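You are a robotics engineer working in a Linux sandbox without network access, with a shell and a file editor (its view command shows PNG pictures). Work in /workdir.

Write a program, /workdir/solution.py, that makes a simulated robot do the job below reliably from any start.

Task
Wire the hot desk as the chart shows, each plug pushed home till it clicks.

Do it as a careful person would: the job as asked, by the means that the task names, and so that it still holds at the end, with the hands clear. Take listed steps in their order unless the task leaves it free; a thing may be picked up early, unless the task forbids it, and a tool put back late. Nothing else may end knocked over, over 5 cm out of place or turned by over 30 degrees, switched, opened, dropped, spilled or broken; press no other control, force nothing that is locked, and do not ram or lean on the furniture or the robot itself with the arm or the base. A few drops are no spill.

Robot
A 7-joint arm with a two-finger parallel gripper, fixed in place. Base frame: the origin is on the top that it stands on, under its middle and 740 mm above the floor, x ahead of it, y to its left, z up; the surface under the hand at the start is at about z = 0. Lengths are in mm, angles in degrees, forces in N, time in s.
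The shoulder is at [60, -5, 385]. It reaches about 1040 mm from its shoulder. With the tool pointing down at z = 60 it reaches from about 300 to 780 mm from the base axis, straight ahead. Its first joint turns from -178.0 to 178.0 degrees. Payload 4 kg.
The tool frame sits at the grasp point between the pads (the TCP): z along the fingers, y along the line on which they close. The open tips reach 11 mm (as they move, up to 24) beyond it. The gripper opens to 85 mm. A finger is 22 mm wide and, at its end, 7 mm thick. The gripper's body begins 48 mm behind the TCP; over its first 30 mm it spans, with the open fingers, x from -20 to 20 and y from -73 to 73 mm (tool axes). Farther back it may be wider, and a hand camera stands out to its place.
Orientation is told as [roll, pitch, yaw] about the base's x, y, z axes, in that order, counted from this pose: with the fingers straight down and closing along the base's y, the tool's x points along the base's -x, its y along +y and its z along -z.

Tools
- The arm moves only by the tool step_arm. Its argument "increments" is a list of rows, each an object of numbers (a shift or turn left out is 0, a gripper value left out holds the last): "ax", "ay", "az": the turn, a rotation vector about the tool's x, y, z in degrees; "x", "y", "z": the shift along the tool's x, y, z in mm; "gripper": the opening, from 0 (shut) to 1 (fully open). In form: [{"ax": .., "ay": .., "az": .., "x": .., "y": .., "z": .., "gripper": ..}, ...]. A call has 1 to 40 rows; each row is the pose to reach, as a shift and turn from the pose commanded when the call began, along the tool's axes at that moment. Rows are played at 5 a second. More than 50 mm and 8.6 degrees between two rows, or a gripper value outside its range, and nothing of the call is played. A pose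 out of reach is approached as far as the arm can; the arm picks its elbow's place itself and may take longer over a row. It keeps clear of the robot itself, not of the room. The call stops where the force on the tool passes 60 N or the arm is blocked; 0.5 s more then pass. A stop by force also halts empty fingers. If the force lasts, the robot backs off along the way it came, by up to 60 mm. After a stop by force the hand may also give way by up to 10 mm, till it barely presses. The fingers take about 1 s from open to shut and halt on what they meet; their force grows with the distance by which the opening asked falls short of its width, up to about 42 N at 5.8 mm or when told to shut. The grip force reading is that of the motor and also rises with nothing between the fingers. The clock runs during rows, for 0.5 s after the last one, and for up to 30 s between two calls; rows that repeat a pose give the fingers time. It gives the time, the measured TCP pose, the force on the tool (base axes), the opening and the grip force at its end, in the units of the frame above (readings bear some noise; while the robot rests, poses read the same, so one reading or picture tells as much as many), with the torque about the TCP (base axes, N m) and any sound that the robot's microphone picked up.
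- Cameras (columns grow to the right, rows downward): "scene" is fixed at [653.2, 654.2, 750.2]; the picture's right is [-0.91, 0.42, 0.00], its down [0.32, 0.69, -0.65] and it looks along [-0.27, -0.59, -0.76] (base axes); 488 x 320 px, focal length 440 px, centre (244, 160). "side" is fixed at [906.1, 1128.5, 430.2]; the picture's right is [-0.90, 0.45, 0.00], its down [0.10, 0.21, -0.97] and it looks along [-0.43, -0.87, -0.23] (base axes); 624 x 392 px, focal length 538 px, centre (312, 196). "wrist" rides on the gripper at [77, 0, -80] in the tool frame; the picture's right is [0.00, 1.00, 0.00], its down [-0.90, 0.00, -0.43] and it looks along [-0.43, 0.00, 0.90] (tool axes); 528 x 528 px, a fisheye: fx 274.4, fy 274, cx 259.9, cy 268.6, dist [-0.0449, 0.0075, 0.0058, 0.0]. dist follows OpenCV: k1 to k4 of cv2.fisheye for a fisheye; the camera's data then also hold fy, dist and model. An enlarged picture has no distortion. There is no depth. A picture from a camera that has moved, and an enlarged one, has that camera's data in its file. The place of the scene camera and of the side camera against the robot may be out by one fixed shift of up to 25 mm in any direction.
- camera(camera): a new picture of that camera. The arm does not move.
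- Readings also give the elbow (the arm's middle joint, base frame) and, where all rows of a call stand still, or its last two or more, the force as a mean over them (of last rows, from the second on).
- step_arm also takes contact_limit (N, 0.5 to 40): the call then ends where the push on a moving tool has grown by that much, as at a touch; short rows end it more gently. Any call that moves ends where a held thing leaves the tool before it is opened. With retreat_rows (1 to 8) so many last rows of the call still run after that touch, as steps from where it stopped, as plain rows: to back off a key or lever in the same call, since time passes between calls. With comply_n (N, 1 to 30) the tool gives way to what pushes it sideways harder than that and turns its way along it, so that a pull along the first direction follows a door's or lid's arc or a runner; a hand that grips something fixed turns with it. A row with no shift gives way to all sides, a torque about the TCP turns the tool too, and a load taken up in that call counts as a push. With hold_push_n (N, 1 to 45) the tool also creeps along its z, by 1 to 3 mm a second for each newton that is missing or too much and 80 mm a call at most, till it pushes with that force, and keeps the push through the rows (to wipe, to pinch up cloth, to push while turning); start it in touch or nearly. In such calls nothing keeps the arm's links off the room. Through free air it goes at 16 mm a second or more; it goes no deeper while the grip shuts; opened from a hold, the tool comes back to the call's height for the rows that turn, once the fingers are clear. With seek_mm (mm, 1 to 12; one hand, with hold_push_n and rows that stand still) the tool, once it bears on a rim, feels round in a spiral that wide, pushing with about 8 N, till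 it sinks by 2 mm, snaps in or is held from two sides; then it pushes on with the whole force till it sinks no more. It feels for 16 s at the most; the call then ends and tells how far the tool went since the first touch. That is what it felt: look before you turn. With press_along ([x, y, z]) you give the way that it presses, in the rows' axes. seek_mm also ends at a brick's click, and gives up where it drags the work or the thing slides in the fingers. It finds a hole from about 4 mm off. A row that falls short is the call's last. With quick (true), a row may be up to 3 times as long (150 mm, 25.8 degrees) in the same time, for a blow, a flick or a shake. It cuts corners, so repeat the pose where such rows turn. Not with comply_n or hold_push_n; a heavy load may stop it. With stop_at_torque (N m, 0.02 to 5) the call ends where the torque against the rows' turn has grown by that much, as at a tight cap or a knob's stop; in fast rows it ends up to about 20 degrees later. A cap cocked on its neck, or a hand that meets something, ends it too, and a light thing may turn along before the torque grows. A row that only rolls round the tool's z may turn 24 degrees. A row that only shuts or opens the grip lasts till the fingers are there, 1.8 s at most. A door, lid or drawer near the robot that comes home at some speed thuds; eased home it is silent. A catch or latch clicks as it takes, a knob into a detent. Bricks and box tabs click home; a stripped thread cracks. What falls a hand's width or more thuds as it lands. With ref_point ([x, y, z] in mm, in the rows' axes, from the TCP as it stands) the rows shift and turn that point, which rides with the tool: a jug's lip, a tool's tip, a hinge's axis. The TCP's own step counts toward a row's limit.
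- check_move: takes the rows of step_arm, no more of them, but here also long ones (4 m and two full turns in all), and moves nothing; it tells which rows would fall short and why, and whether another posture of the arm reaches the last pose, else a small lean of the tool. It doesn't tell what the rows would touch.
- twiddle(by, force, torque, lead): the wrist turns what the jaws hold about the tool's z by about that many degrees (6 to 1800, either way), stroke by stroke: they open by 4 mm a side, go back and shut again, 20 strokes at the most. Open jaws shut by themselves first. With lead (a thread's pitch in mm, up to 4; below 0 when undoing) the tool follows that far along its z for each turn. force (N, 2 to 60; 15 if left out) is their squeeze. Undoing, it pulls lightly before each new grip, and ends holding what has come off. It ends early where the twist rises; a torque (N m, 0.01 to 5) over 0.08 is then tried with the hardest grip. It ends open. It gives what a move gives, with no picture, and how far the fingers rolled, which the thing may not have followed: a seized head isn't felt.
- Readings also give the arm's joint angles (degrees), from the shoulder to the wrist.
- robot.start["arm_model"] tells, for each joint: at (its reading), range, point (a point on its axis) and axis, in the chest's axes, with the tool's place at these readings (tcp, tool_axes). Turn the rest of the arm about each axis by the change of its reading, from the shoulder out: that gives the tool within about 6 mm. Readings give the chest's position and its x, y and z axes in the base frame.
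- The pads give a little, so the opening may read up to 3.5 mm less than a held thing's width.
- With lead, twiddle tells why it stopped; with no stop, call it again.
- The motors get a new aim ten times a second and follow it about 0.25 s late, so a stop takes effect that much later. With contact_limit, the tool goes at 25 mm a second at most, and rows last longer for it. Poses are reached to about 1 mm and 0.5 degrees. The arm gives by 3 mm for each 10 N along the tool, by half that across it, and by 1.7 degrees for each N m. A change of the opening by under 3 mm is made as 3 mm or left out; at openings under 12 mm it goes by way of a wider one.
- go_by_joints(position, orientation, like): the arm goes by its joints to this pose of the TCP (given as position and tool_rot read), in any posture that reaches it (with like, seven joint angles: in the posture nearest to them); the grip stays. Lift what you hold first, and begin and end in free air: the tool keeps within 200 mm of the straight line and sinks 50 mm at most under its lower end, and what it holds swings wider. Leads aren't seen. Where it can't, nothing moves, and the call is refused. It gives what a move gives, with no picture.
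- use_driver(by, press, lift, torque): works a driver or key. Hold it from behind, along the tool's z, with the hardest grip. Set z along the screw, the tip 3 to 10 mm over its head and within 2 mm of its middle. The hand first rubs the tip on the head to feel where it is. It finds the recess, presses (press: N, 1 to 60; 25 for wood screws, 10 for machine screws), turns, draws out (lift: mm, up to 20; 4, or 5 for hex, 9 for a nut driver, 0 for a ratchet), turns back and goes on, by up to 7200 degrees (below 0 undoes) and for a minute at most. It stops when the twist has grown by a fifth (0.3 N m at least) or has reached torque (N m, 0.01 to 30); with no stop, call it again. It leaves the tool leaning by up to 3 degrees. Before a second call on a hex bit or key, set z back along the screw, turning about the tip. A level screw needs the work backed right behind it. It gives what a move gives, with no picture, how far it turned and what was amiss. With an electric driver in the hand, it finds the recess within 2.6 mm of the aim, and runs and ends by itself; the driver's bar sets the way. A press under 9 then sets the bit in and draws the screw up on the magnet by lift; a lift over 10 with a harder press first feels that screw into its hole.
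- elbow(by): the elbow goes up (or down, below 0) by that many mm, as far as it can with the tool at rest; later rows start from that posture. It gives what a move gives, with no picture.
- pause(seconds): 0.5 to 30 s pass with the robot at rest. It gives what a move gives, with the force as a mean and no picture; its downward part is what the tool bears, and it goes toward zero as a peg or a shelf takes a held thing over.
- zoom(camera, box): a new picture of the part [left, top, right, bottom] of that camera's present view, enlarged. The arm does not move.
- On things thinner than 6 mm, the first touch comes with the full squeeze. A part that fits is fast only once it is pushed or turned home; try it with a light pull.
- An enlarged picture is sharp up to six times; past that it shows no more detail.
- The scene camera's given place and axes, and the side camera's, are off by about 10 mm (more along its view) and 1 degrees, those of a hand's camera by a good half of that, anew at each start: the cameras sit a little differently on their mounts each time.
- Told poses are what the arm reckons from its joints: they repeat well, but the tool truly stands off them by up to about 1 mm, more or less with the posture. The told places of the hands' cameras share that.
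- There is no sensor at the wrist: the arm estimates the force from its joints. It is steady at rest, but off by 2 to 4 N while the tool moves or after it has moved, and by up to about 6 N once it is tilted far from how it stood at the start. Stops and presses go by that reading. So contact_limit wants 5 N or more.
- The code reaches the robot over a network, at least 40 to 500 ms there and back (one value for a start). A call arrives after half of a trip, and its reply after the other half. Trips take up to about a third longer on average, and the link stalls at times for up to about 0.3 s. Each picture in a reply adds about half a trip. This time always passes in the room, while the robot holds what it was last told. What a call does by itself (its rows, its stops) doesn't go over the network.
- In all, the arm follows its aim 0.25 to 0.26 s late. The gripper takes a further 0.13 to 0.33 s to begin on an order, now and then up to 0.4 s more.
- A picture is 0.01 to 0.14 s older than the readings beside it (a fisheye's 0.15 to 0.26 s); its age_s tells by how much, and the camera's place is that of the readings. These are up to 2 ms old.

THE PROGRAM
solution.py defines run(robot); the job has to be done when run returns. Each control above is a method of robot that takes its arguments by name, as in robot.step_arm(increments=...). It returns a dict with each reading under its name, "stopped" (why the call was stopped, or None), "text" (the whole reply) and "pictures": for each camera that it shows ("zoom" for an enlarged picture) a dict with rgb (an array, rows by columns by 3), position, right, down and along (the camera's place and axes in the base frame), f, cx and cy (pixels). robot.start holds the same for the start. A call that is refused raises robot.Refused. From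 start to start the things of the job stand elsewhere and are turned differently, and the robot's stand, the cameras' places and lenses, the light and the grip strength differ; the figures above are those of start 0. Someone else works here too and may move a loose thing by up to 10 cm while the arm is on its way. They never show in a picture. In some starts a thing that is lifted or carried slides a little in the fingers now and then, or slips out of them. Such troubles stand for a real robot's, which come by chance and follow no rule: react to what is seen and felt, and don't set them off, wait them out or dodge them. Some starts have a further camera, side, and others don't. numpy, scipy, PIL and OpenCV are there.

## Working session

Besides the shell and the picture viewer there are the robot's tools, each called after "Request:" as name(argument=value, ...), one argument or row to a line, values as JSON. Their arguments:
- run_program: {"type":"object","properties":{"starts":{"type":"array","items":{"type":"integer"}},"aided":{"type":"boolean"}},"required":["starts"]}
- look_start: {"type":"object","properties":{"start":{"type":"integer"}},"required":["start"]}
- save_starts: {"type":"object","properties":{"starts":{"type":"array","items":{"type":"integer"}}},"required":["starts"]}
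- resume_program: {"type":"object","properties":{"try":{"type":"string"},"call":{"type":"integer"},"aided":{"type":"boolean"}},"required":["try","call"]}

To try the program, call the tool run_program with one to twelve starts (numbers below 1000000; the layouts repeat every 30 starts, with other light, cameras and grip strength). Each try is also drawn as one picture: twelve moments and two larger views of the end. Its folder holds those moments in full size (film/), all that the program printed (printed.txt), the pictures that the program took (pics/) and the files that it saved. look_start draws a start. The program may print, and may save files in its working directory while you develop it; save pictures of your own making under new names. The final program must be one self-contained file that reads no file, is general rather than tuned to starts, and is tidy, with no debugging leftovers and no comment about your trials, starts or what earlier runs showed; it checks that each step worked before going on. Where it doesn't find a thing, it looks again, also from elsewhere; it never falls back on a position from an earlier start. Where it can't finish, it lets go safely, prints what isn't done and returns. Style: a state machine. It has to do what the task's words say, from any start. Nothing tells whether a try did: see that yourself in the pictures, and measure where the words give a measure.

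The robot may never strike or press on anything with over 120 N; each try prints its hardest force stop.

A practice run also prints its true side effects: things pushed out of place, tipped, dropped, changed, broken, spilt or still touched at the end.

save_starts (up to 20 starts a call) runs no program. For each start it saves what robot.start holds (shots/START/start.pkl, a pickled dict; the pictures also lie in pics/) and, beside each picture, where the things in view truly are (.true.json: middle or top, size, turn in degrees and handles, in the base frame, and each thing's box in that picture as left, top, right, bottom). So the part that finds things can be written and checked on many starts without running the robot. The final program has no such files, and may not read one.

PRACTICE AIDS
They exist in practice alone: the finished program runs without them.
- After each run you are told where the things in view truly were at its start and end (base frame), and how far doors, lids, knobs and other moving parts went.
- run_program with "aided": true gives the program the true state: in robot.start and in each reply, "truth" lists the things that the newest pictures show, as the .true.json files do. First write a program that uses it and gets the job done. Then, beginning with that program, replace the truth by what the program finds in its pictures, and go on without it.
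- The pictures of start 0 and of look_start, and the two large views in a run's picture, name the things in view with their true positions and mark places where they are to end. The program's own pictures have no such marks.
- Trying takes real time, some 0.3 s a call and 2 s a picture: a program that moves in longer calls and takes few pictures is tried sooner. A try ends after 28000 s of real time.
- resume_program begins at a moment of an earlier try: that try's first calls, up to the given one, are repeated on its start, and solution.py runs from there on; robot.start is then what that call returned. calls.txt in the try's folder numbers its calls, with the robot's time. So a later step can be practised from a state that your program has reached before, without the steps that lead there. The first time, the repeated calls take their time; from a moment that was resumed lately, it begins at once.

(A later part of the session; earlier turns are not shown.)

Request:
run_program(
  starts=[420,421,422,423,424,425,426,427,428,429,430,431],
)

```text
start 420: the program ran to its end; ended at 1074 s after 586 calls; force stops 0; side effects: none; picture: runs/051_start420/film.png
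truly, at the start (base frame, mm): blue lead middle [346.0, 177.0, 4.0]; blue plug middle [464.0, 339.0, 7.0], turned -42.0 degrees; blue plug middle [229.0, 15.0, 7.0], turned 138.0 degrees; white lead middle [369.0, 186.0, 2.0]; white plug middle [540.0, 286.0, 5.0], turned -54.0 degrees; white plug middle [202.0, 82.0, 5.0], turned 132.0 degrees; yellow lead middle [311.0, -13.0, 3.0]; yellow plug middle [416.0, 160.0, 7.0], turned -31.0 degrees; yellow plug middle [207.0, -187.0, 7.0], turned 149.0 degrees; black lead middle [469.0, 100.0, 3.0]; black plug middle [598.0, 254.0, 6.0], turned -40.0 degrees; black plug middle [340.0, -54.0, 6.0], turned 140.0 degrees; wiring chart middle [678.0, -80.0, 140.0], turned -137.0 degrees
truly, at the end (base frame, mm): blue lead middle [567.0, 53.0, 139.0]; blue plug middle [622.0, 148.0, 44.0], turned 45.0 degrees; blue plug middle [495.0, 21.0, 52.0], turned 45.0 degrees; white lead middle [674.0, 150.0, 133.0]; white plug middle [707.0, 233.0, 38.0], turned 45.0 degrees; white plug middle [591.0, 117.0, 45.0], turned 45.0 degrees; yellow lead middle [431.0, -102.0, 135.0]; yellow plug middle [460.0, -14.0, 51.0], turned 45.0 degrees; yellow plug middle [352.0, -122.0, 42.0], turned 45.0 degrees; black lead middle [624.0, 86.0, 69.0]; black plug middle [654.0, 180.0, 45.0], turned -45.0 degrees; black plug middle [530.0, 56.0, 53.0], turned 45.0 degrees
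All plugs are home.

start 421: the program ran to its end; ended at 2207 s after 1057 calls; force stops 0; side effects: none; picture: runs/051_start421/film.png
truly, at the start (base frame, mm): blue lead middle [496.0, 217.0, 3.0]; blue plug middle [297.0, 255.0, 7.0], turned 79.0 degrees; blue plug middle [694.0, 178.0, 7.0], turned -101.0 degrees; white lead middle [464.0, 267.0, 2.0]; white plug middle [267.0, 305.0, 5.0], turned 79.0 degrees; white plug middle [661.0, 228.0, 5.0], turned -101.0 degrees; yellow lead middle [718.0, 301.0, 3.0]; yellow plug middle [518.0, 265.0, 7.0], turned 99.0 degrees; yellow plug middle [916.0, 339.0, 7.0], turned -79.0 degrees; black lead middle [585.0, 313.0, 3.0]; black plug middle [384.0, 322.0, 6.0], turned 88.0 degrees; black plug middle [785.0, 301.0, 7.0], turned -95.0 degrees; wiring chart middle [526.0, 581.0, 140.0], turned -3.0 degrees
truly, at the end (base frame, mm): blue lead middle [517.0, 432.0, 112.0]; blue plug middle [405.0, 385.0, 44.0], turned -180.0 degrees; blue plug middle [585.0, 385.0, 52.0], turned -180.0 degrees; white lead middle [367.0, 436.0, 72.0]; white plug middle [285.0, 385.0, 38.0], turned 180.0 degrees; white plug middle [450.0, 385.0, 46.0], turned -180.0 degrees; yellow lead middle [725.0, 396.0, 79.0]; yellow plug middle [787.0, 385.0, 42.0], turned 0.0 degrees; yellow plug middle [635.0, 385.0, 52.0], turned 0.0 degrees; black lead middle [486.0, 375.0, 64.0]; black plug middle [535.0, 385.0, 53.0], turned 180.0 degrees; black plug middle [360.0, 385.0, 45.0], turned 180.0 degrees
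push_home: the yellow plug does not click into panel PHONE
All plugs are home.

start 422: the program ran to its end; ended at 1089 s after 549 calls; force stops 0; side effects: none; picture: runs/051_start422/film.png
truly, at the start (base frame, mm): blue lead middle [328.0, 220.0, 3.0]; blue plug middle [482.0, 352.0, 7.0], turned -50.0 degrees; blue plug middle [173.0, 91.0, 7.0], turned 134.0 degrees; white lead middle [310.0, 253.0, 4.0]; white plug middle [433.0, 409.0, 5.0], turned -47.0 degrees; white plug middle [242.0, 70.0, 5.0], turned 169.0 degrees; yellow lead middle [434.0, 162.0, 3.0]; yellow plug middle [586.0, 297.0, 7.0], turned -49.0 degrees; yellow plug middle [283.0, 28.0, 7.0], turned 132.0 degrees; black lead middle [384.0, 93.0, 3.0]; black plug middle [532.0, 229.0, 6.0], turned -50.0 degrees; black plug middle [244.0, -50.0, 6.0], turned 137.0 degrees; wiring chart middle [612.0, -17.0, 140.0], turned -140.0 degrees
truly, at the end (base frame, mm): blue lead middle [527.0, 94.0, 143.0]; blue plug middle [587.0, 184.0, 44.0], turned 46.0 degrees; blue plug middle [460.0, 56.0, 52.0], turned 45.0 degrees; white lead middle [645.0, 179.0, 128.0]; white plug middle [672.0, 269.0, 38.0], turned 45.0 degrees; white plug middle [556.0, 152.0, 47.0], turned 44.0 degrees; yellow lead middle [394.0, -74.0, 113.0]; yellow plug middle [317.0, -86.0, 42.0], turned 45.0 degrees; yellow plug middle [425.0, 21.0, 52.0], turned -135.0 degrees; black lead middle [522.0, 142.0, 57.0]; black plug middle [495.0, 92.0, 54.0], turned 44.0 degrees; black plug middle [619.0, 215.0, 45.0], turned 44.0 degrees; wiring chart middle [612.0, -17.0, 140.0], turned -140.0 degrees
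All plugs are home.

start 423: the program ran to its end; ended at 1271 s after 568 calls; force stops 0; side effects: none; picture: runs/051_start423/film.png
truly, at the start (base frame, mm): blue lead middle [341.0, 127.0, 3.0]; blue plug middle [478.0, 276.0, 7.0], turned -42.0 degrees; blue plug middle [205.0, -23.0, 7.0], turned 138.0 degrees; white lead middle [308.0, 178.0, 2.0]; white plug middle [442.0, 328.0, 5.0], turned -42.0 degrees; white plug middle [175.0, 28.0, 5.0], turned 138.0 degrees; yellow lead middle [361.0, 30.0, 3.0]; yellow plug middle [477.0, 196.0, 7.0], turned -35.0 degrees; yellow plug middle [244.0, -136.0, 7.0], turned 145.0 degrees; black lead middle [447.0, 84.0, 4.0]; black plug middle [605.0, 207.0, 6.0], turned -49.0 degrees; black plug middle [275.0, -21.0, 6.0], turned 116.0 degrees; wiring chart middle [699.0, -67.0, 140.0], turned -139.0 degrees
truly, at the end (base frame, mm): blue lead middle [568.0, 51.0, 137.0]; blue plug middle [622.0, 149.0, 44.0], turned 45.0 degrees; blue plug middle [495.0, 21.0, 52.0], turned 45.0 degrees; white lead middle [676.0, 148.0, 131.0]; white plug middle [707.0, 233.0, 38.0], turned 47.0 degrees; white plug middle [591.0, 117.0, 46.0], turned 45.0 degrees; yellow lead middle [404.0, -87.0, 80.0]; yellow plug middle [460.0, -14.0, 52.0], turned -135.0 degrees; yellow plug middle [352.0, -122.0, 42.0], turned 45.0 degrees; black lead middle [626.0, 90.0, 133.0]; black plug middle [654.0, 180.0, 45.0], turned 45.0 degrees; black plug middle [530.0, 56.0, 53.0], turned 45.0 degrees
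All plugs are home.

start 424: the program ran to its end; ended at 1458 s after 652 calls; force stops 0; side effects: none; picture: runs/051_start424/film.png
truly, at the start (base frame, mm): blue lead middle [596.0, 151.0, 3.0]; blue plug middle [395.0, 180.0, 7.0], turned 82.0 degrees; blue plug middle [796.0, 121.0, 7.0], turned -98.0 degrees; white lead middle [500.0, 278.0, 3.0]; white plug middle [308.0, 323.0, 5.0], turned 88.0 degrees; white plug middle [686.0, 206.0, 6.0], turned -114.0 degrees; yellow lead middle [701.0, 238.0, 3.0]; yellow plug middle [499.0, 242.0, 7.0], turned 89.0 degrees; yellow plug middle [904.0, 233.0, 7.0], turned -91.0 degrees; black lead middle [579.0, 296.0, 4.0]; black plug middle [380.0, 283.0, 6.0], turned 98.0 degrees; black plug middle [779.0, 295.0, 6.0], turned -90.0 degrees; axle plate middle [95.0, 440.0, 14.0], turned 90.0 degrees; plate rest middle [95.0, 395.0, 5.0], turned 0.0 degrees; axle plate middle [95.0, 350.0, 14.0], turned 90.0 degrees; wiring chart middle [494.0, 599.0, 140.0], turned 1.0 degrees
truly, at the end (base frame, mm): blue lead middle [525.0, 398.0, 97.0]; blue plug middle [405.0, 385.0, 44.0], turned 180.0 degrees; blue plug middle [585.0, 385.0, 52.0], turned -180.0 degrees; white lead middle [396.0, 378.0, 55.0]; white plug middle [450.0, 385.0, 46.0], turned 180.0 degrees; white plug middle [285.0, 385.0, 37.0], turned 0.0 degrees; yellow lead middle [719.0, 420.0, 140.0]; yellow plug middle [635.0, 385.0, 52.0], turned -180.0 degrees; yellow plug middle [787.0, 385.0, 42.0], turned 180.0 degrees; black lead middle [448.0, 441.0, 111.0]; black plug middle [360.0, 385.0, 45.0], turned 89.0 degrees; black plug middle [535.0, 385.0, 53.0], turned 180.0 degrees
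take: the yellow plug has shifted far in the fingers
All plugs are home.

start 425: the program ran to its end; ended at 1079 s after 571 calls; force stops 0; side effects: none; picture: runs/051_start425/film.png
truly, at the start (base frame, mm): blue lead middle [560.0, 111.0, 3.0]; blue plug middle [358.0, 102.0, 7.0], turned 92.0 degrees; blue plug middle [762.0, 119.0, 7.0], turned -88.0 degrees; white lead middle [501.0, 218.0, 2.0]; white plug middle [301.0, 228.0, 5.0], turned 87.0 degrees; white plug middle [701.0, 207.0, 5.0], turned -93.0 degrees; yellow lead middle [704.0, 242.0, 3.0]; yellow plug middle [503.0, 263.0, 7.0], turned 84.0 degrees; yellow plug middle [905.0, 220.0, 7.0], turned -96.0 degrees; black lead middle [683.0, 318.0, 3.0]; black plug middle [482.0, 326.0, 6.0], turned 88.0 degrees; black plug middle [883.0, 310.0, 6.0], turned -92.0 degrees
truly, at the end (base frame, mm): blue lead middle [530.0, 393.0, 112.0]; blue plug middle [405.0, 385.0, 44.0], turned -180.0 degrees; blue plug middle [585.0, 385.0, 52.0], turned 180.0 degrees; white lead middle [368.0, 421.0, 132.0]; white plug middle [285.0, 385.0, 38.0], turned 180.0 degrees; white plug middle [450.0, 385.0, 46.0], turned -180.0 degrees; yellow lead middle [721.0, 421.0, 140.0]; yellow plug middle [635.0, 385.0, 52.0], turned -180.0 degrees; yellow plug middle [787.0, 385.0, 42.0], turned 180.0 degrees; black lead middle [486.0, 393.0, 108.0]; black plug middle [360.0, 385.0, 45.0], turned -90.0 degrees; black plug middle [535.0, 385.0, 53.0], turned -180.0 degrees
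All plugs are home.

start 426: the program ran to its end; ended at 1105 s after 607 calls; force stops 0; side effects: none; picture: runs/051_start426/film.png
truly, at the start (base frame, mm): blue lead middle [264.0, 147.0, 3.0]; blue plug middle [383.0, 311.0, 7.0], turned -36.0 degrees; blue plug middle [145.0, -16.0, 7.0], turned 144.0 degrees; white lead middle [430.0, 214.0, 2.0]; white plug middle [546.0, 377.0, 5.0], turned -35.0 degrees; white plug middle [313.0, 50.0, 5.0], turned 145.0 degrees; yellow lead middle [350.0, 5.0, 3.0]; yellow plug middle [477.0, 162.0, 7.0], turned -39.0 degrees; yellow plug middle [222.0, -153.0, 7.0], turned 141.0 degrees; black lead middle [461.0, 91.0, 3.0]; black plug middle [597.0, 238.0, 6.0], turned -44.0 degrees; black plug middle [333.0, -64.0, 6.0], turned 143.0 degrees; corner brush middle [641.0, 440.0, 11.0], turned 45.0 degrees; thumb nut middle [693.0, 389.0, 7.0], turned 45.0 degrees
truly, at the end (base frame, mm): blue lead middle [486.0, 30.0, 75.0]; blue plug middle [460.0, -14.0, 52.0], turned 45.0 degrees; blue plug middle [587.0, 113.0, 44.0], turned 45.0 degrees; white lead middle [639.0, 94.0, 88.0]; white plug middle [672.0, 198.0, 38.0], turned 45.0 degrees; white plug middle [555.0, 81.0, 46.0], turned 45.0 degrees; yellow lead middle [353.0, -116.0, 66.0]; yellow plug middle [424.0, -50.0, 52.0], turned 44.0 degrees; yellow plug middle [317.0, -157.0, 42.0], turned -135.0 degrees; black lead middle [612.0, 78.0, 96.0]; black plug middle [619.0, 145.0, 45.0], turned 45.0 degrees; black plug middle [495.0, 21.0, 53.0], turned 45.0 degrees
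All plugs are home.

start 427: the program ran to its end; ended at 1299 s after 676 calls; force stops 0; side effects: none; picture: runs/051_start427/film.png
truly, at the start (base frame, mm): blue lead middle [639.0, 112.0, 3.0]; blue plug middle [447.0, 46.0, 7.0], turned 109.0 degrees; blue plug middle [830.0, 178.0, 7.0], turned -71.0 degrees; white lead middle [478.0, 171.0, 2.0]; white plug middle [286.0, 112.0, 5.0], turned 107.0 degrees; white plug middle [669.0, 230.0, 5.0], turned -73.0 degrees; yellow lead middle [638.0, 255.0, 3.0]; yellow plug middle [435.0, 261.0, 7.0], turned 88.0 degrees; yellow plug middle [840.0, 249.0, 7.0], turned -92.0 degrees; black lead middle [533.0, 295.0, 3.0]; black plug middle [333.0, 303.0, 6.0], turned 88.0 degrees; black plug middle [734.0, 286.0, 6.0], turned -92.0 degrees
truly, at the end (base frame, mm): blue lead middle [504.0, 444.0, 101.0]; blue plug middle [405.0, 385.0, 44.0], turned 179.0 degrees; blue plug middle [585.0, 385.0, 52.0], turned 180.0 degrees; white lead middle [365.0, 450.0, 87.0]; white plug middle [285.0, 385.0, 38.0], turned -180.0 degrees; white plug middle [451.0, 385.0, 46.0], turned 179.0 degrees; yellow lead middle [713.0, 378.0, 107.0]; yellow plug middle [635.0, 385.0, 52.0], turned -1.0 degrees; yellow plug middle [788.0, 385.0, 43.0], turned 180.0 degrees; black lead middle [441.0, 451.0, 84.0]; black plug middle [360.0, 385.0, 45.0], turned -180.0 degrees; black plug middle [535.0, 384.0, 53.0], turned -180.0 degrees
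The yellow plug has come loose from panel PHONE.
All plugs are home.

start 428: the program ran to its end; ended at 1192 s after 574 calls; force stops 0; side effects: none; picture: runs/051_start428/film.png
truly, at the start (base frame, mm): blue lead middle [334.0, 175.0, 3.0]; blue plug middle [449.0, 341.0, 7.0], turned -35.0 degrees; blue plug middle [219.0, 8.0, 7.0], turned 145.0 degrees; white lead middle [459.0, 125.0, 2.0]; white plug middle [595.0, 272.0, 5.0], turned -43.0 degrees; white plug middle [324.0, -23.0, 5.0], turned 137.0 degrees; yellow lead middle [360.0, -17.0, 3.0]; yellow plug middle [503.0, 126.0, 7.0], turned -45.0 degrees; yellow plug middle [217.0, -160.0, 7.0], turned 135.0 degrees; black lead middle [451.0, 4.0, 3.0]; black plug middle [587.0, 151.0, 6.0], turned -43.0 degrees; black plug middle [315.0, -144.0, 6.0], turned 137.0 degrees; wiring chart middle [722.0, -111.0, 140.0], turned -133.0 degrees
truly, at the end (base frame, mm): blue lead middle [589.0, -4.0, 139.0]; blue plug middle [623.0, 78.0, 44.0], turned 44.0 degrees; blue plug middle [495.0, -49.0, 52.0], turned 45.0 degrees; white lead middle [674.0, 78.0, 133.0]; white plug middle [708.0, 162.0, 38.0], turned 46.0 degrees; white plug middle [591.0, 46.0, 46.0], turned 45.0 degrees; yellow lead middle [418.0, -165.0, 144.0]; yellow plug middle [460.0, -85.0, 52.0], turned 45.0 degrees; yellow plug middle [352.0, -193.0, 42.0], turned 45.0 degrees; black lead middle [634.0, 4.0, 96.0]; black plug middle [654.0, 109.0, 45.0], turned -45.0 degrees; black plug middle [530.0, -14.0, 53.0], turned 45.0 degrees
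All plugs are home.

start 429: the program ran to its end; ended at 2265 s after 1124 calls; force stops 0; side effects: none; picture: runs/051_start429/film.png
truly, at the start (base frame, mm): blue lead middle [410.0, 266.0, 4.0]; blue plug middle [516.0, 439.0, 7.0], turned -32.0 degrees; blue plug middle [313.0, 88.0, 10.0], turned 156.0 degrees; white lead middle [394.0, 185.0, 2.0]; white plug middle [538.0, 323.0, 5.0], turned -46.0 degrees; white plug middle [235.0, 62.0, 5.0], turned 127.0 degrees; yellow lead middle [324.0, 101.0, 3.0]; yellow plug middle [479.0, 232.0, 7.0], turned -49.0 degrees; yellow plug middle [169.0, -30.0, 7.0], turned 130.0 degrees; black lead middle [383.0, 82.0, 3.0]; black plug middle [536.0, 213.0, 6.0], turned -49.0 degrees; black plug middle [231.0, -48.0, 6.0], turned 131.0 degrees; wiring chart middle [711.0, 11.0, 140.0], turned -136.0 degrees; thumb nut middle [693.0, 459.0, 7.0], turned 45.0 degrees; corner brush middle [641.0, 511.0, 11.0], turned 45.0 degrees; axle plate middle [781.0, 428.0, 14.0], turned -45.0 degrees
truly, at the end (base frame, mm): blue lead middle [514.0, 152.0, 63.0]; blue plug middle [460.0, 57.0, 51.0], turned 45.0 degrees; blue plug middle [587.0, 184.0, 44.0], turned 45.0 degrees; white lead middle [647.0, 167.0, 68.0]; white plug middle [672.0, 269.0, 38.0], turned 45.0 degrees; white plug middle [555.0, 152.0, 46.0], turned 43.0 degrees; yellow lead middle [364.0, 14.0, 80.0]; yellow plug middle [424.0, 21.0, 52.0], turned 44.0 degrees; yellow plug middle [317.0, -85.0, 43.0], turned 45.0 degrees; black lead middle [597.0, 112.0, 71.0]; black plug middle [619.0, 215.0, 45.0], turned -45.0 degrees; black plug middle [494.0, 92.0, 54.0], turned 46.0 degrees
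push_home: the blue plug does not click into panel DATA
carry: the arm was held up on its way (None)
inspect: the blue plug does not show clearly
inspect: the blue plug does not show clearly
inspect: the blue plug is no longer there
drag: the hand does not reach its pose
inspect: the blue plug does not show clearly
The white plug has come loose from dock USB.
The yellow plug has come loose from panel PHONE.
All plugs are home.

start 430: the program ran to its end; ended at 1246 s after 623 calls; force stops 0; side effects: none; picture: runs/051_start430/film.png
truly, at the start (base frame, mm): blue lead middle [340.0, 164.0, 3.0]; blue plug middle [492.0, 297.0, 7.0], turned -49.0 degrees; blue plug middle [187.0, 31.0, 7.0], turned 131.0 degrees; white lead middle [496.0, 153.0, 2.0]; white plug middle [642.0, 291.0, 5.0], turned -47.0 degrees; white plug middle [350.0, 15.0, 5.0], turned 133.0 degrees; yellow lead middle [384.0, -46.0, 3.0]; yellow plug middle [513.0, 111.0, 7.0], turned -39.0 degrees; yellow plug middle [255.0, -202.0, 7.0], turned 141.0 degrees; black lead middle [503.0, 54.0, 3.0]; black plug middle [638.0, 203.0, 6.0], turned -42.0 degrees; black plug middle [368.0, -94.0, 6.0], turned 138.0 degrees; wiring chart middle [755.0, -83.0, 140.0], turned -140.0 degrees
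truly, at the end (base frame, mm): blue lead middle [599.0, 23.0, 143.0]; blue plug middle [658.0, 113.0, 44.0], turned 45.0 degrees; blue plug middle [531.0, -14.0, 52.0], turned 45.0 degrees; white lead middle [716.0, 108.0, 126.0]; white plug middle [743.0, 198.0, 38.0], turned 45.0 degrees; white plug middle [626.0, 81.0, 46.0], turned 45.0 degrees; yellow lead middle [475.0, -142.0, 124.0]; yellow plug middle [495.0, -50.0, 52.0], turned 45.0 degrees; yellow plug middle [387.0, -157.0, 42.0], turned 45.0 degrees; black lead middle [670.0, 47.0, 69.0]; black plug middle [690.0, 145.0, 45.0], turned -46.0 degrees; black plug middle [566.0, 21.0, 53.0], turned 45.0 degrees
All plugs are home.

start 431: the program ran to its end; ended at 1238 s after 571 calls; force stops 0; side effects: none; picture: runs/051_start431/film.png
truly, at the start (base frame, mm): blue lead middle [525.0, 248.0, 3.0]; blue plug middle [678.0, 381.0, 7.0], turned -49.0 degrees; blue plug middle [371.0, 118.0, 7.0], turned 131.0 degrees; white lead middle [331.0, 168.0, 2.0]; white plug middle [442.0, 335.0, 5.0], turned -34.0 degrees; white plug middle [220.0, 1.0, 5.0], turned 146.0 degrees; yellow lead middle [338.0, 18.0, 5.0]; yellow plug middle [411.0, 206.0, 8.0], turned -10.0 degrees; yellow plug middle [236.0, -156.0, 7.0], turned 150.0 degrees; black lead middle [435.0, 61.0, 3.0]; black plug middle [573.0, 206.0, 6.0], turned -44.0 degrees; black plug middle [297.0, -85.0, 6.0], turned 137.0 degrees; wiring chart middle [681.0, -50.0, 140.0], turned -138.0 degrees
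truly, at the end (base frame, mm): blue lead middle [587.0, 61.0, 139.0]; blue plug middle [622.0, 148.0, 44.0], turned 45.0 degrees; blue plug middle [495.0, 21.0, 52.0], turned 45.0 degrees; white lead middle [674.0, 151.0, 133.0]; white plug middle [707.0, 233.0, 38.0], turned 45.0 degrees; white plug middle [591.0, 117.0, 46.0], turned 45.0 degrees; yellow lead middle [407.0, -65.0, 90.0]; yellow plug middle [460.0, -14.0, 51.0], turned -135.0 degrees; yellow plug middle [352.0, -122.0, 42.0], turned 44.0 degrees; black lead middle [632.0, 74.0, 99.0]; black plug middle [654.0, 180.0, 45.0], turned -46.0 degrees; black plug middle [530.0, 56.0, 53.0], turned 36.0 degrees
All plugs are home.
```

View /workdir/runs/051_start429/film.png

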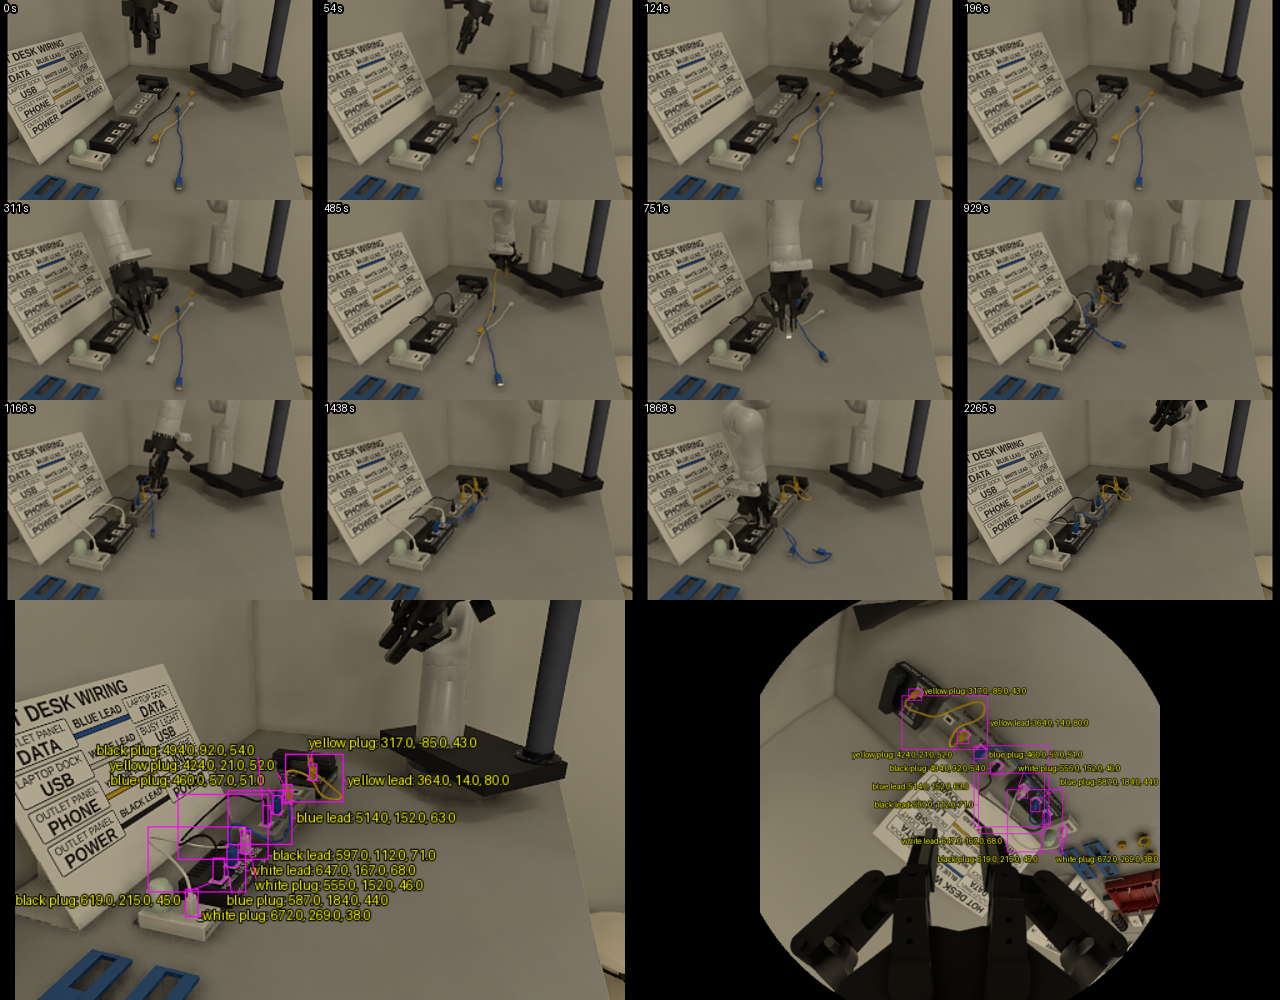

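```bash
cd /workdir && python3 - <<'E'
import glob,cv2,numpy as np
rows=[]
for s in (422,427,429):
    fs=sorted(glob.glob(f'runs/051_start{s}/pics/*_zoom.png'),key=lambda f:int(f.split('/')[-1].split('_')[0]))[-9:]
    ims=[]
    for f in fs:
        im=cv2.imread(f); h=min(im.shape[:2]); im=np.clip(im*(120/np.median(im)),0,255).astype(np.uint8)
        ims.append(cv2.resize(im,(210,210),interpolation=cv2.INTER_AREA))
    rows.append(np.hstack(ims))
cv2.imwrite('v/end.png',np.vstack(rows))
E
```

```text
(no output)
```

View /workdir/v/end.png

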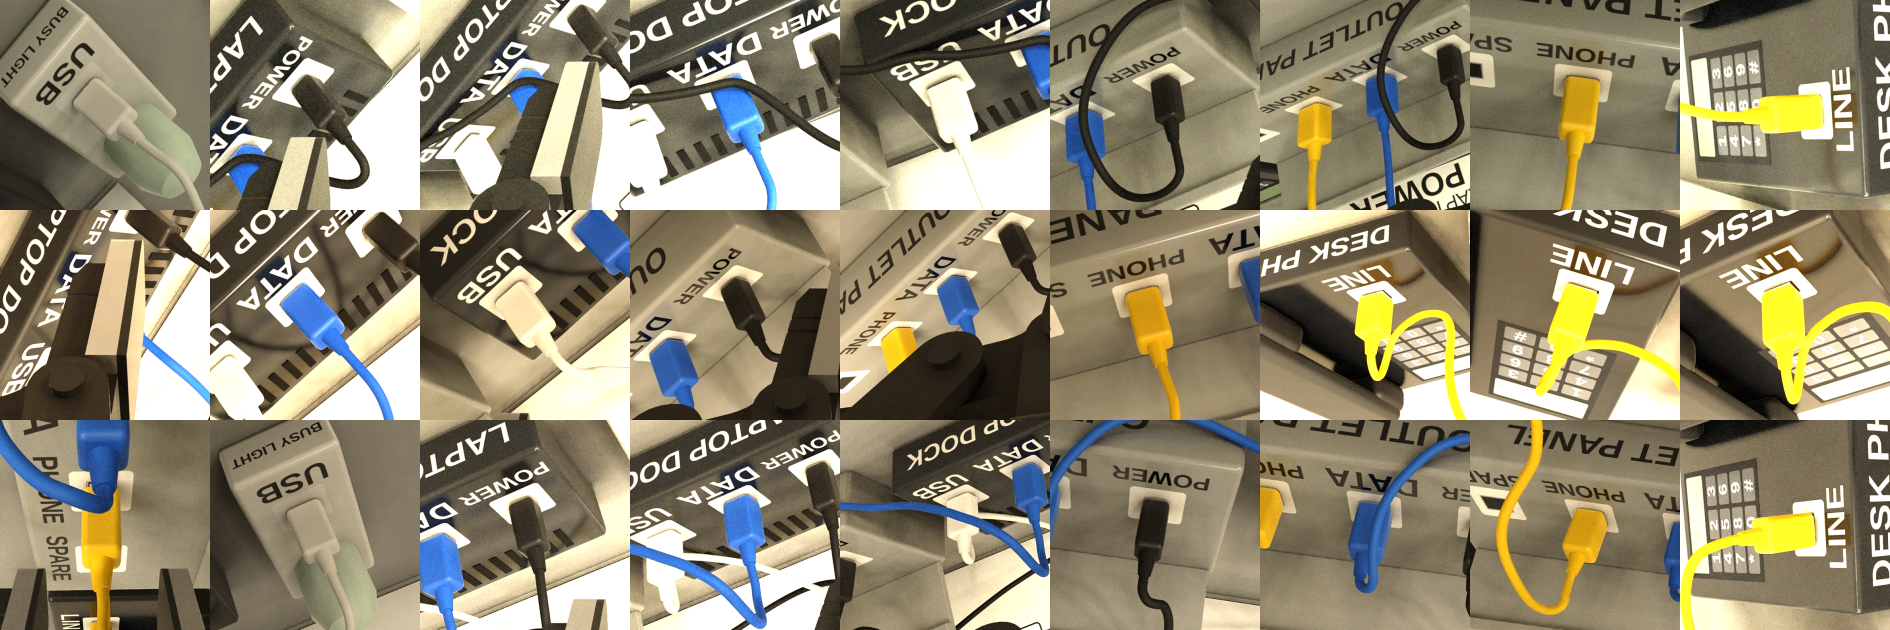

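```bash
cd /workdir && wc -l solution.py && md5sum solution.py && sed -n 1,170p solution.py && grep -n -i -E "open\(|imwrite|imread|pickle|truth|DEV|debug" solution.py
```

```text
2255 solution.py
00eeff052e8bef046cb0def8acbc68c4  solution.py
"""Wire the hot desk: find the sockets and the leads, then push every plug home.

Lengths are in mm and angles in degrees.  A pose is a 4 x 4 matrix in the base frame.
"""
from collections import namedtuple
from functools import lru_cache
from itertools import islice, product

import cv2
import numpy as np
from numpy.lib.stride_tricks import sliding_window_view
from scipy import ndimage
from scipy.optimize import least_squares
from scipy.spatial.transform import Rotation

# ------------------------------------------------------------------ the job

# Sizes are (length, width, thickness); the body's edges are rounded, the nose's tip chamfered.
Kind = namedtuple("Kind", "body nose rounding chamfer")
KINDS = {
    "modular": Kind((26.0, 15.0, 13.0), (13.0, 11.7, 8.0), 2.5, 1.5),
    "usb": Kind((26.0, 16.0, 10.0), (9.0, 12.0, 4.5), 2.5, 1.0),
    "barrel": Kind((26.0, 12.0, 12.0), (10.0, 5.5, 5.5), 2.5, 2.5),
}
CORD = Kind((26.0, 5.0, 5.0), (1.0, 4.0, 4.0), 2.0, 0.5)   # a stretch of cord, taken like a plug
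BOOT_LENGTH, BOOT_RADII = 10.0, (3.8, 2.6)

# The sockets stand in one row: kind, distance along the row, height over the desk.
Port = namedtuple("Port", "kind along height")
PORTS = {
    "light USB": Port("usb", 0, 24),
    "dock POWER": Port("barrel", 75, 32),
    "dock DATA": Port("modular", 120, 32),
    "dock USB": Port("usb", 165, 32),
    "panel POWER": Port("barrel", 250, 40),
    "panel DATA": Port("modular", 300, 40),
    "panel PHONE": Port("modular", 350, 40),
    "panel SPARE": Port("modular", 400, 40),
    "phone LINE": Port("modular", 502, 30),
}
HOLES = {"modular": (13.6, 9.6), "usb": (13.8, 6.3), "barrel": (7.2, 7.2)}
PLATE = (24.6, 22.6)

# The wiring chart.
CHART = {
    "blue": ("panel DATA", "dock DATA"),
    "white": ("dock USB", "light USB"),
    "yellow": ("panel PHONE", "phone LINE"),
    "black": ("panel POWER", "dock POWER"),
}


def kind_of(colour):
    return KINDS[PORTS[CHART[colour][0]].kind]


class Setback(Exception):
    """A step did not work."""


class NoWay(Setback):
    """The arm cannot get to where it was to go."""


# ------------------------------------------------------------------ geometry

UP = np.array([0.0, 0.0, 1.0])
TOOL_DOWN = np.diag([-1.0, 1.0, -1.0])


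def unit(v):
    v = np.asarray(v, float)
    return v / np.linalg.norm(v, axis=-1, keepdims=True)


def level(angle):
    """The horizontal direction at this bearing."""
    return np.array([np.cos(np.radians(angle)), np.sin(np.radians(angle)), 0.0])


def bearing(v):
    return np.degrees(np.arctan2(v[1], v[0]))


def wrap(angle):
    return (angle + 180.0) % 360.0 - 180.0


def turn(vector):
    return Rotation.from_rotvec(np.array(vector, float), degrees=True).as_matrix()


def turn_vector(matrix):
    return Rotation.from_matrix(matrix).as_rotvec(degrees=True)


def pose(place=(0, 0, 0), axes=None):
    T = np.eye(4)
    T[:3, 3] = place
    if axes is not None:
        T[:3, :3] = axes
    return T


def frame(place, x, z):
    """The pose with this x axis, and its z axis as near to z as can be."""
    x = unit(x)
    y = unit(np.cross(z, x))
    return pose(place, np.column_stack([x, y, np.cross(x, y)]))


def inverse(T):
    return pose(-T[:3, :3].T @ T[:3, 3], T[:3, :3].T)


def place_in(T, points):
    return np.asarray(points, float) @ T[:3, :3].T + T[:3, 3]


def shifted(T, by):
    return pose(T[:3, 3] + by, T[:3, :3])


def gap(A, B):
    """Distance and angle between two poses."""
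    cosine = (np.trace(A[:3, :3].T @ B[:3, :3]) - 1) / 2
    return np.linalg.norm(A[:3, 3] - B[:3, 3]), np.degrees(np.arccos(np.clip(cosine, -1, 1)))


def between(A, B, mm, degrees):
    """Evenly spaced poses from A (left out) to B."""
    distance, angle = gap(A, B)
    count = max(1, int(np.ceil(max(distance / mm, angle / degrees))))
    parts = np.arange(1, count + 1)[:, None] / count
    turns = turn(parts * turn_vector(A[:3, :3].T @ B[:3, :3]))
    places = A[:3, 3] + parts * (B[:3, 3] - A[:3, 3])
    return [pose(p, A[:3, :3] @ R) for p, R in zip(places, turns)]


def chain(keys):
    """Closely spaced poses through these."""
    return keys[:1] + [T for A, B in zip(keys, keys[1:]) for T in between(A, B, 30, 10)]


def pose_of(reply):
    axes = Rotation.from_euler("xyz", reply["tool_rot"], degrees=True).as_matrix()
    return pose(reply["position"], axes @ TOOL_DOWN)


class View:
    """A picture with the pose of its camera (x right, y down, z along)."""

    def __init__(self, picture, correction=None):
        self.rgb = picture["rgb"]
        axes = np.column_stack([picture["right"], picture["down"], picture["along"]])
        self.told = pose(picture["position"], Rotation.from_matrix(axes).as_matrix())
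        self.pose = self.told if correction is None else correction @ self.told
        self.focal = np.array([picture["f"], picture.get("fy", picture["f"])])
        self.centre = np.array([picture["cx"], picture["cy"]])
        self.fisheye = picture["dist"] if picture.get("model") == "fisheye" else None

    @property
    def eye(self):
        return self.pose[:3, 3]

    def pixels(self, points):
        p = (np.asarray(points, float) - self.eye) @ self.pose[:3, :3]
        if self.fisheye is None:
            scale = 1 / np.maximum(p[..., 2], 1e-3)
        else:
683:    plate, device = ring(4.5), ring(9.0)
684:    return np.clip(np.minimum(plate[1] - grey, plate.mean(axis=0) - device[7]), 0, 0.3)
719:    device = {"light": 0.92, "panel": 0.55}.get(name.split()[0], 0.15)
720:    shade = device + (1 - device) * np.clip(0.5 + inside(PLATE) / 0.5, 0, 1)
1413:        against the devices or onto another lead.
1647:        It is drawn away from the devices, or rolled off its narrow side, or drawn to the middle.
1700:        state = self.find_devices
1716:    def find_devices(self):
1762:        """Likeness maps of a lattice before the stand, less what the hand and the devices hide."""
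2251:        return self.survey if self.desk else self.find_devices
```

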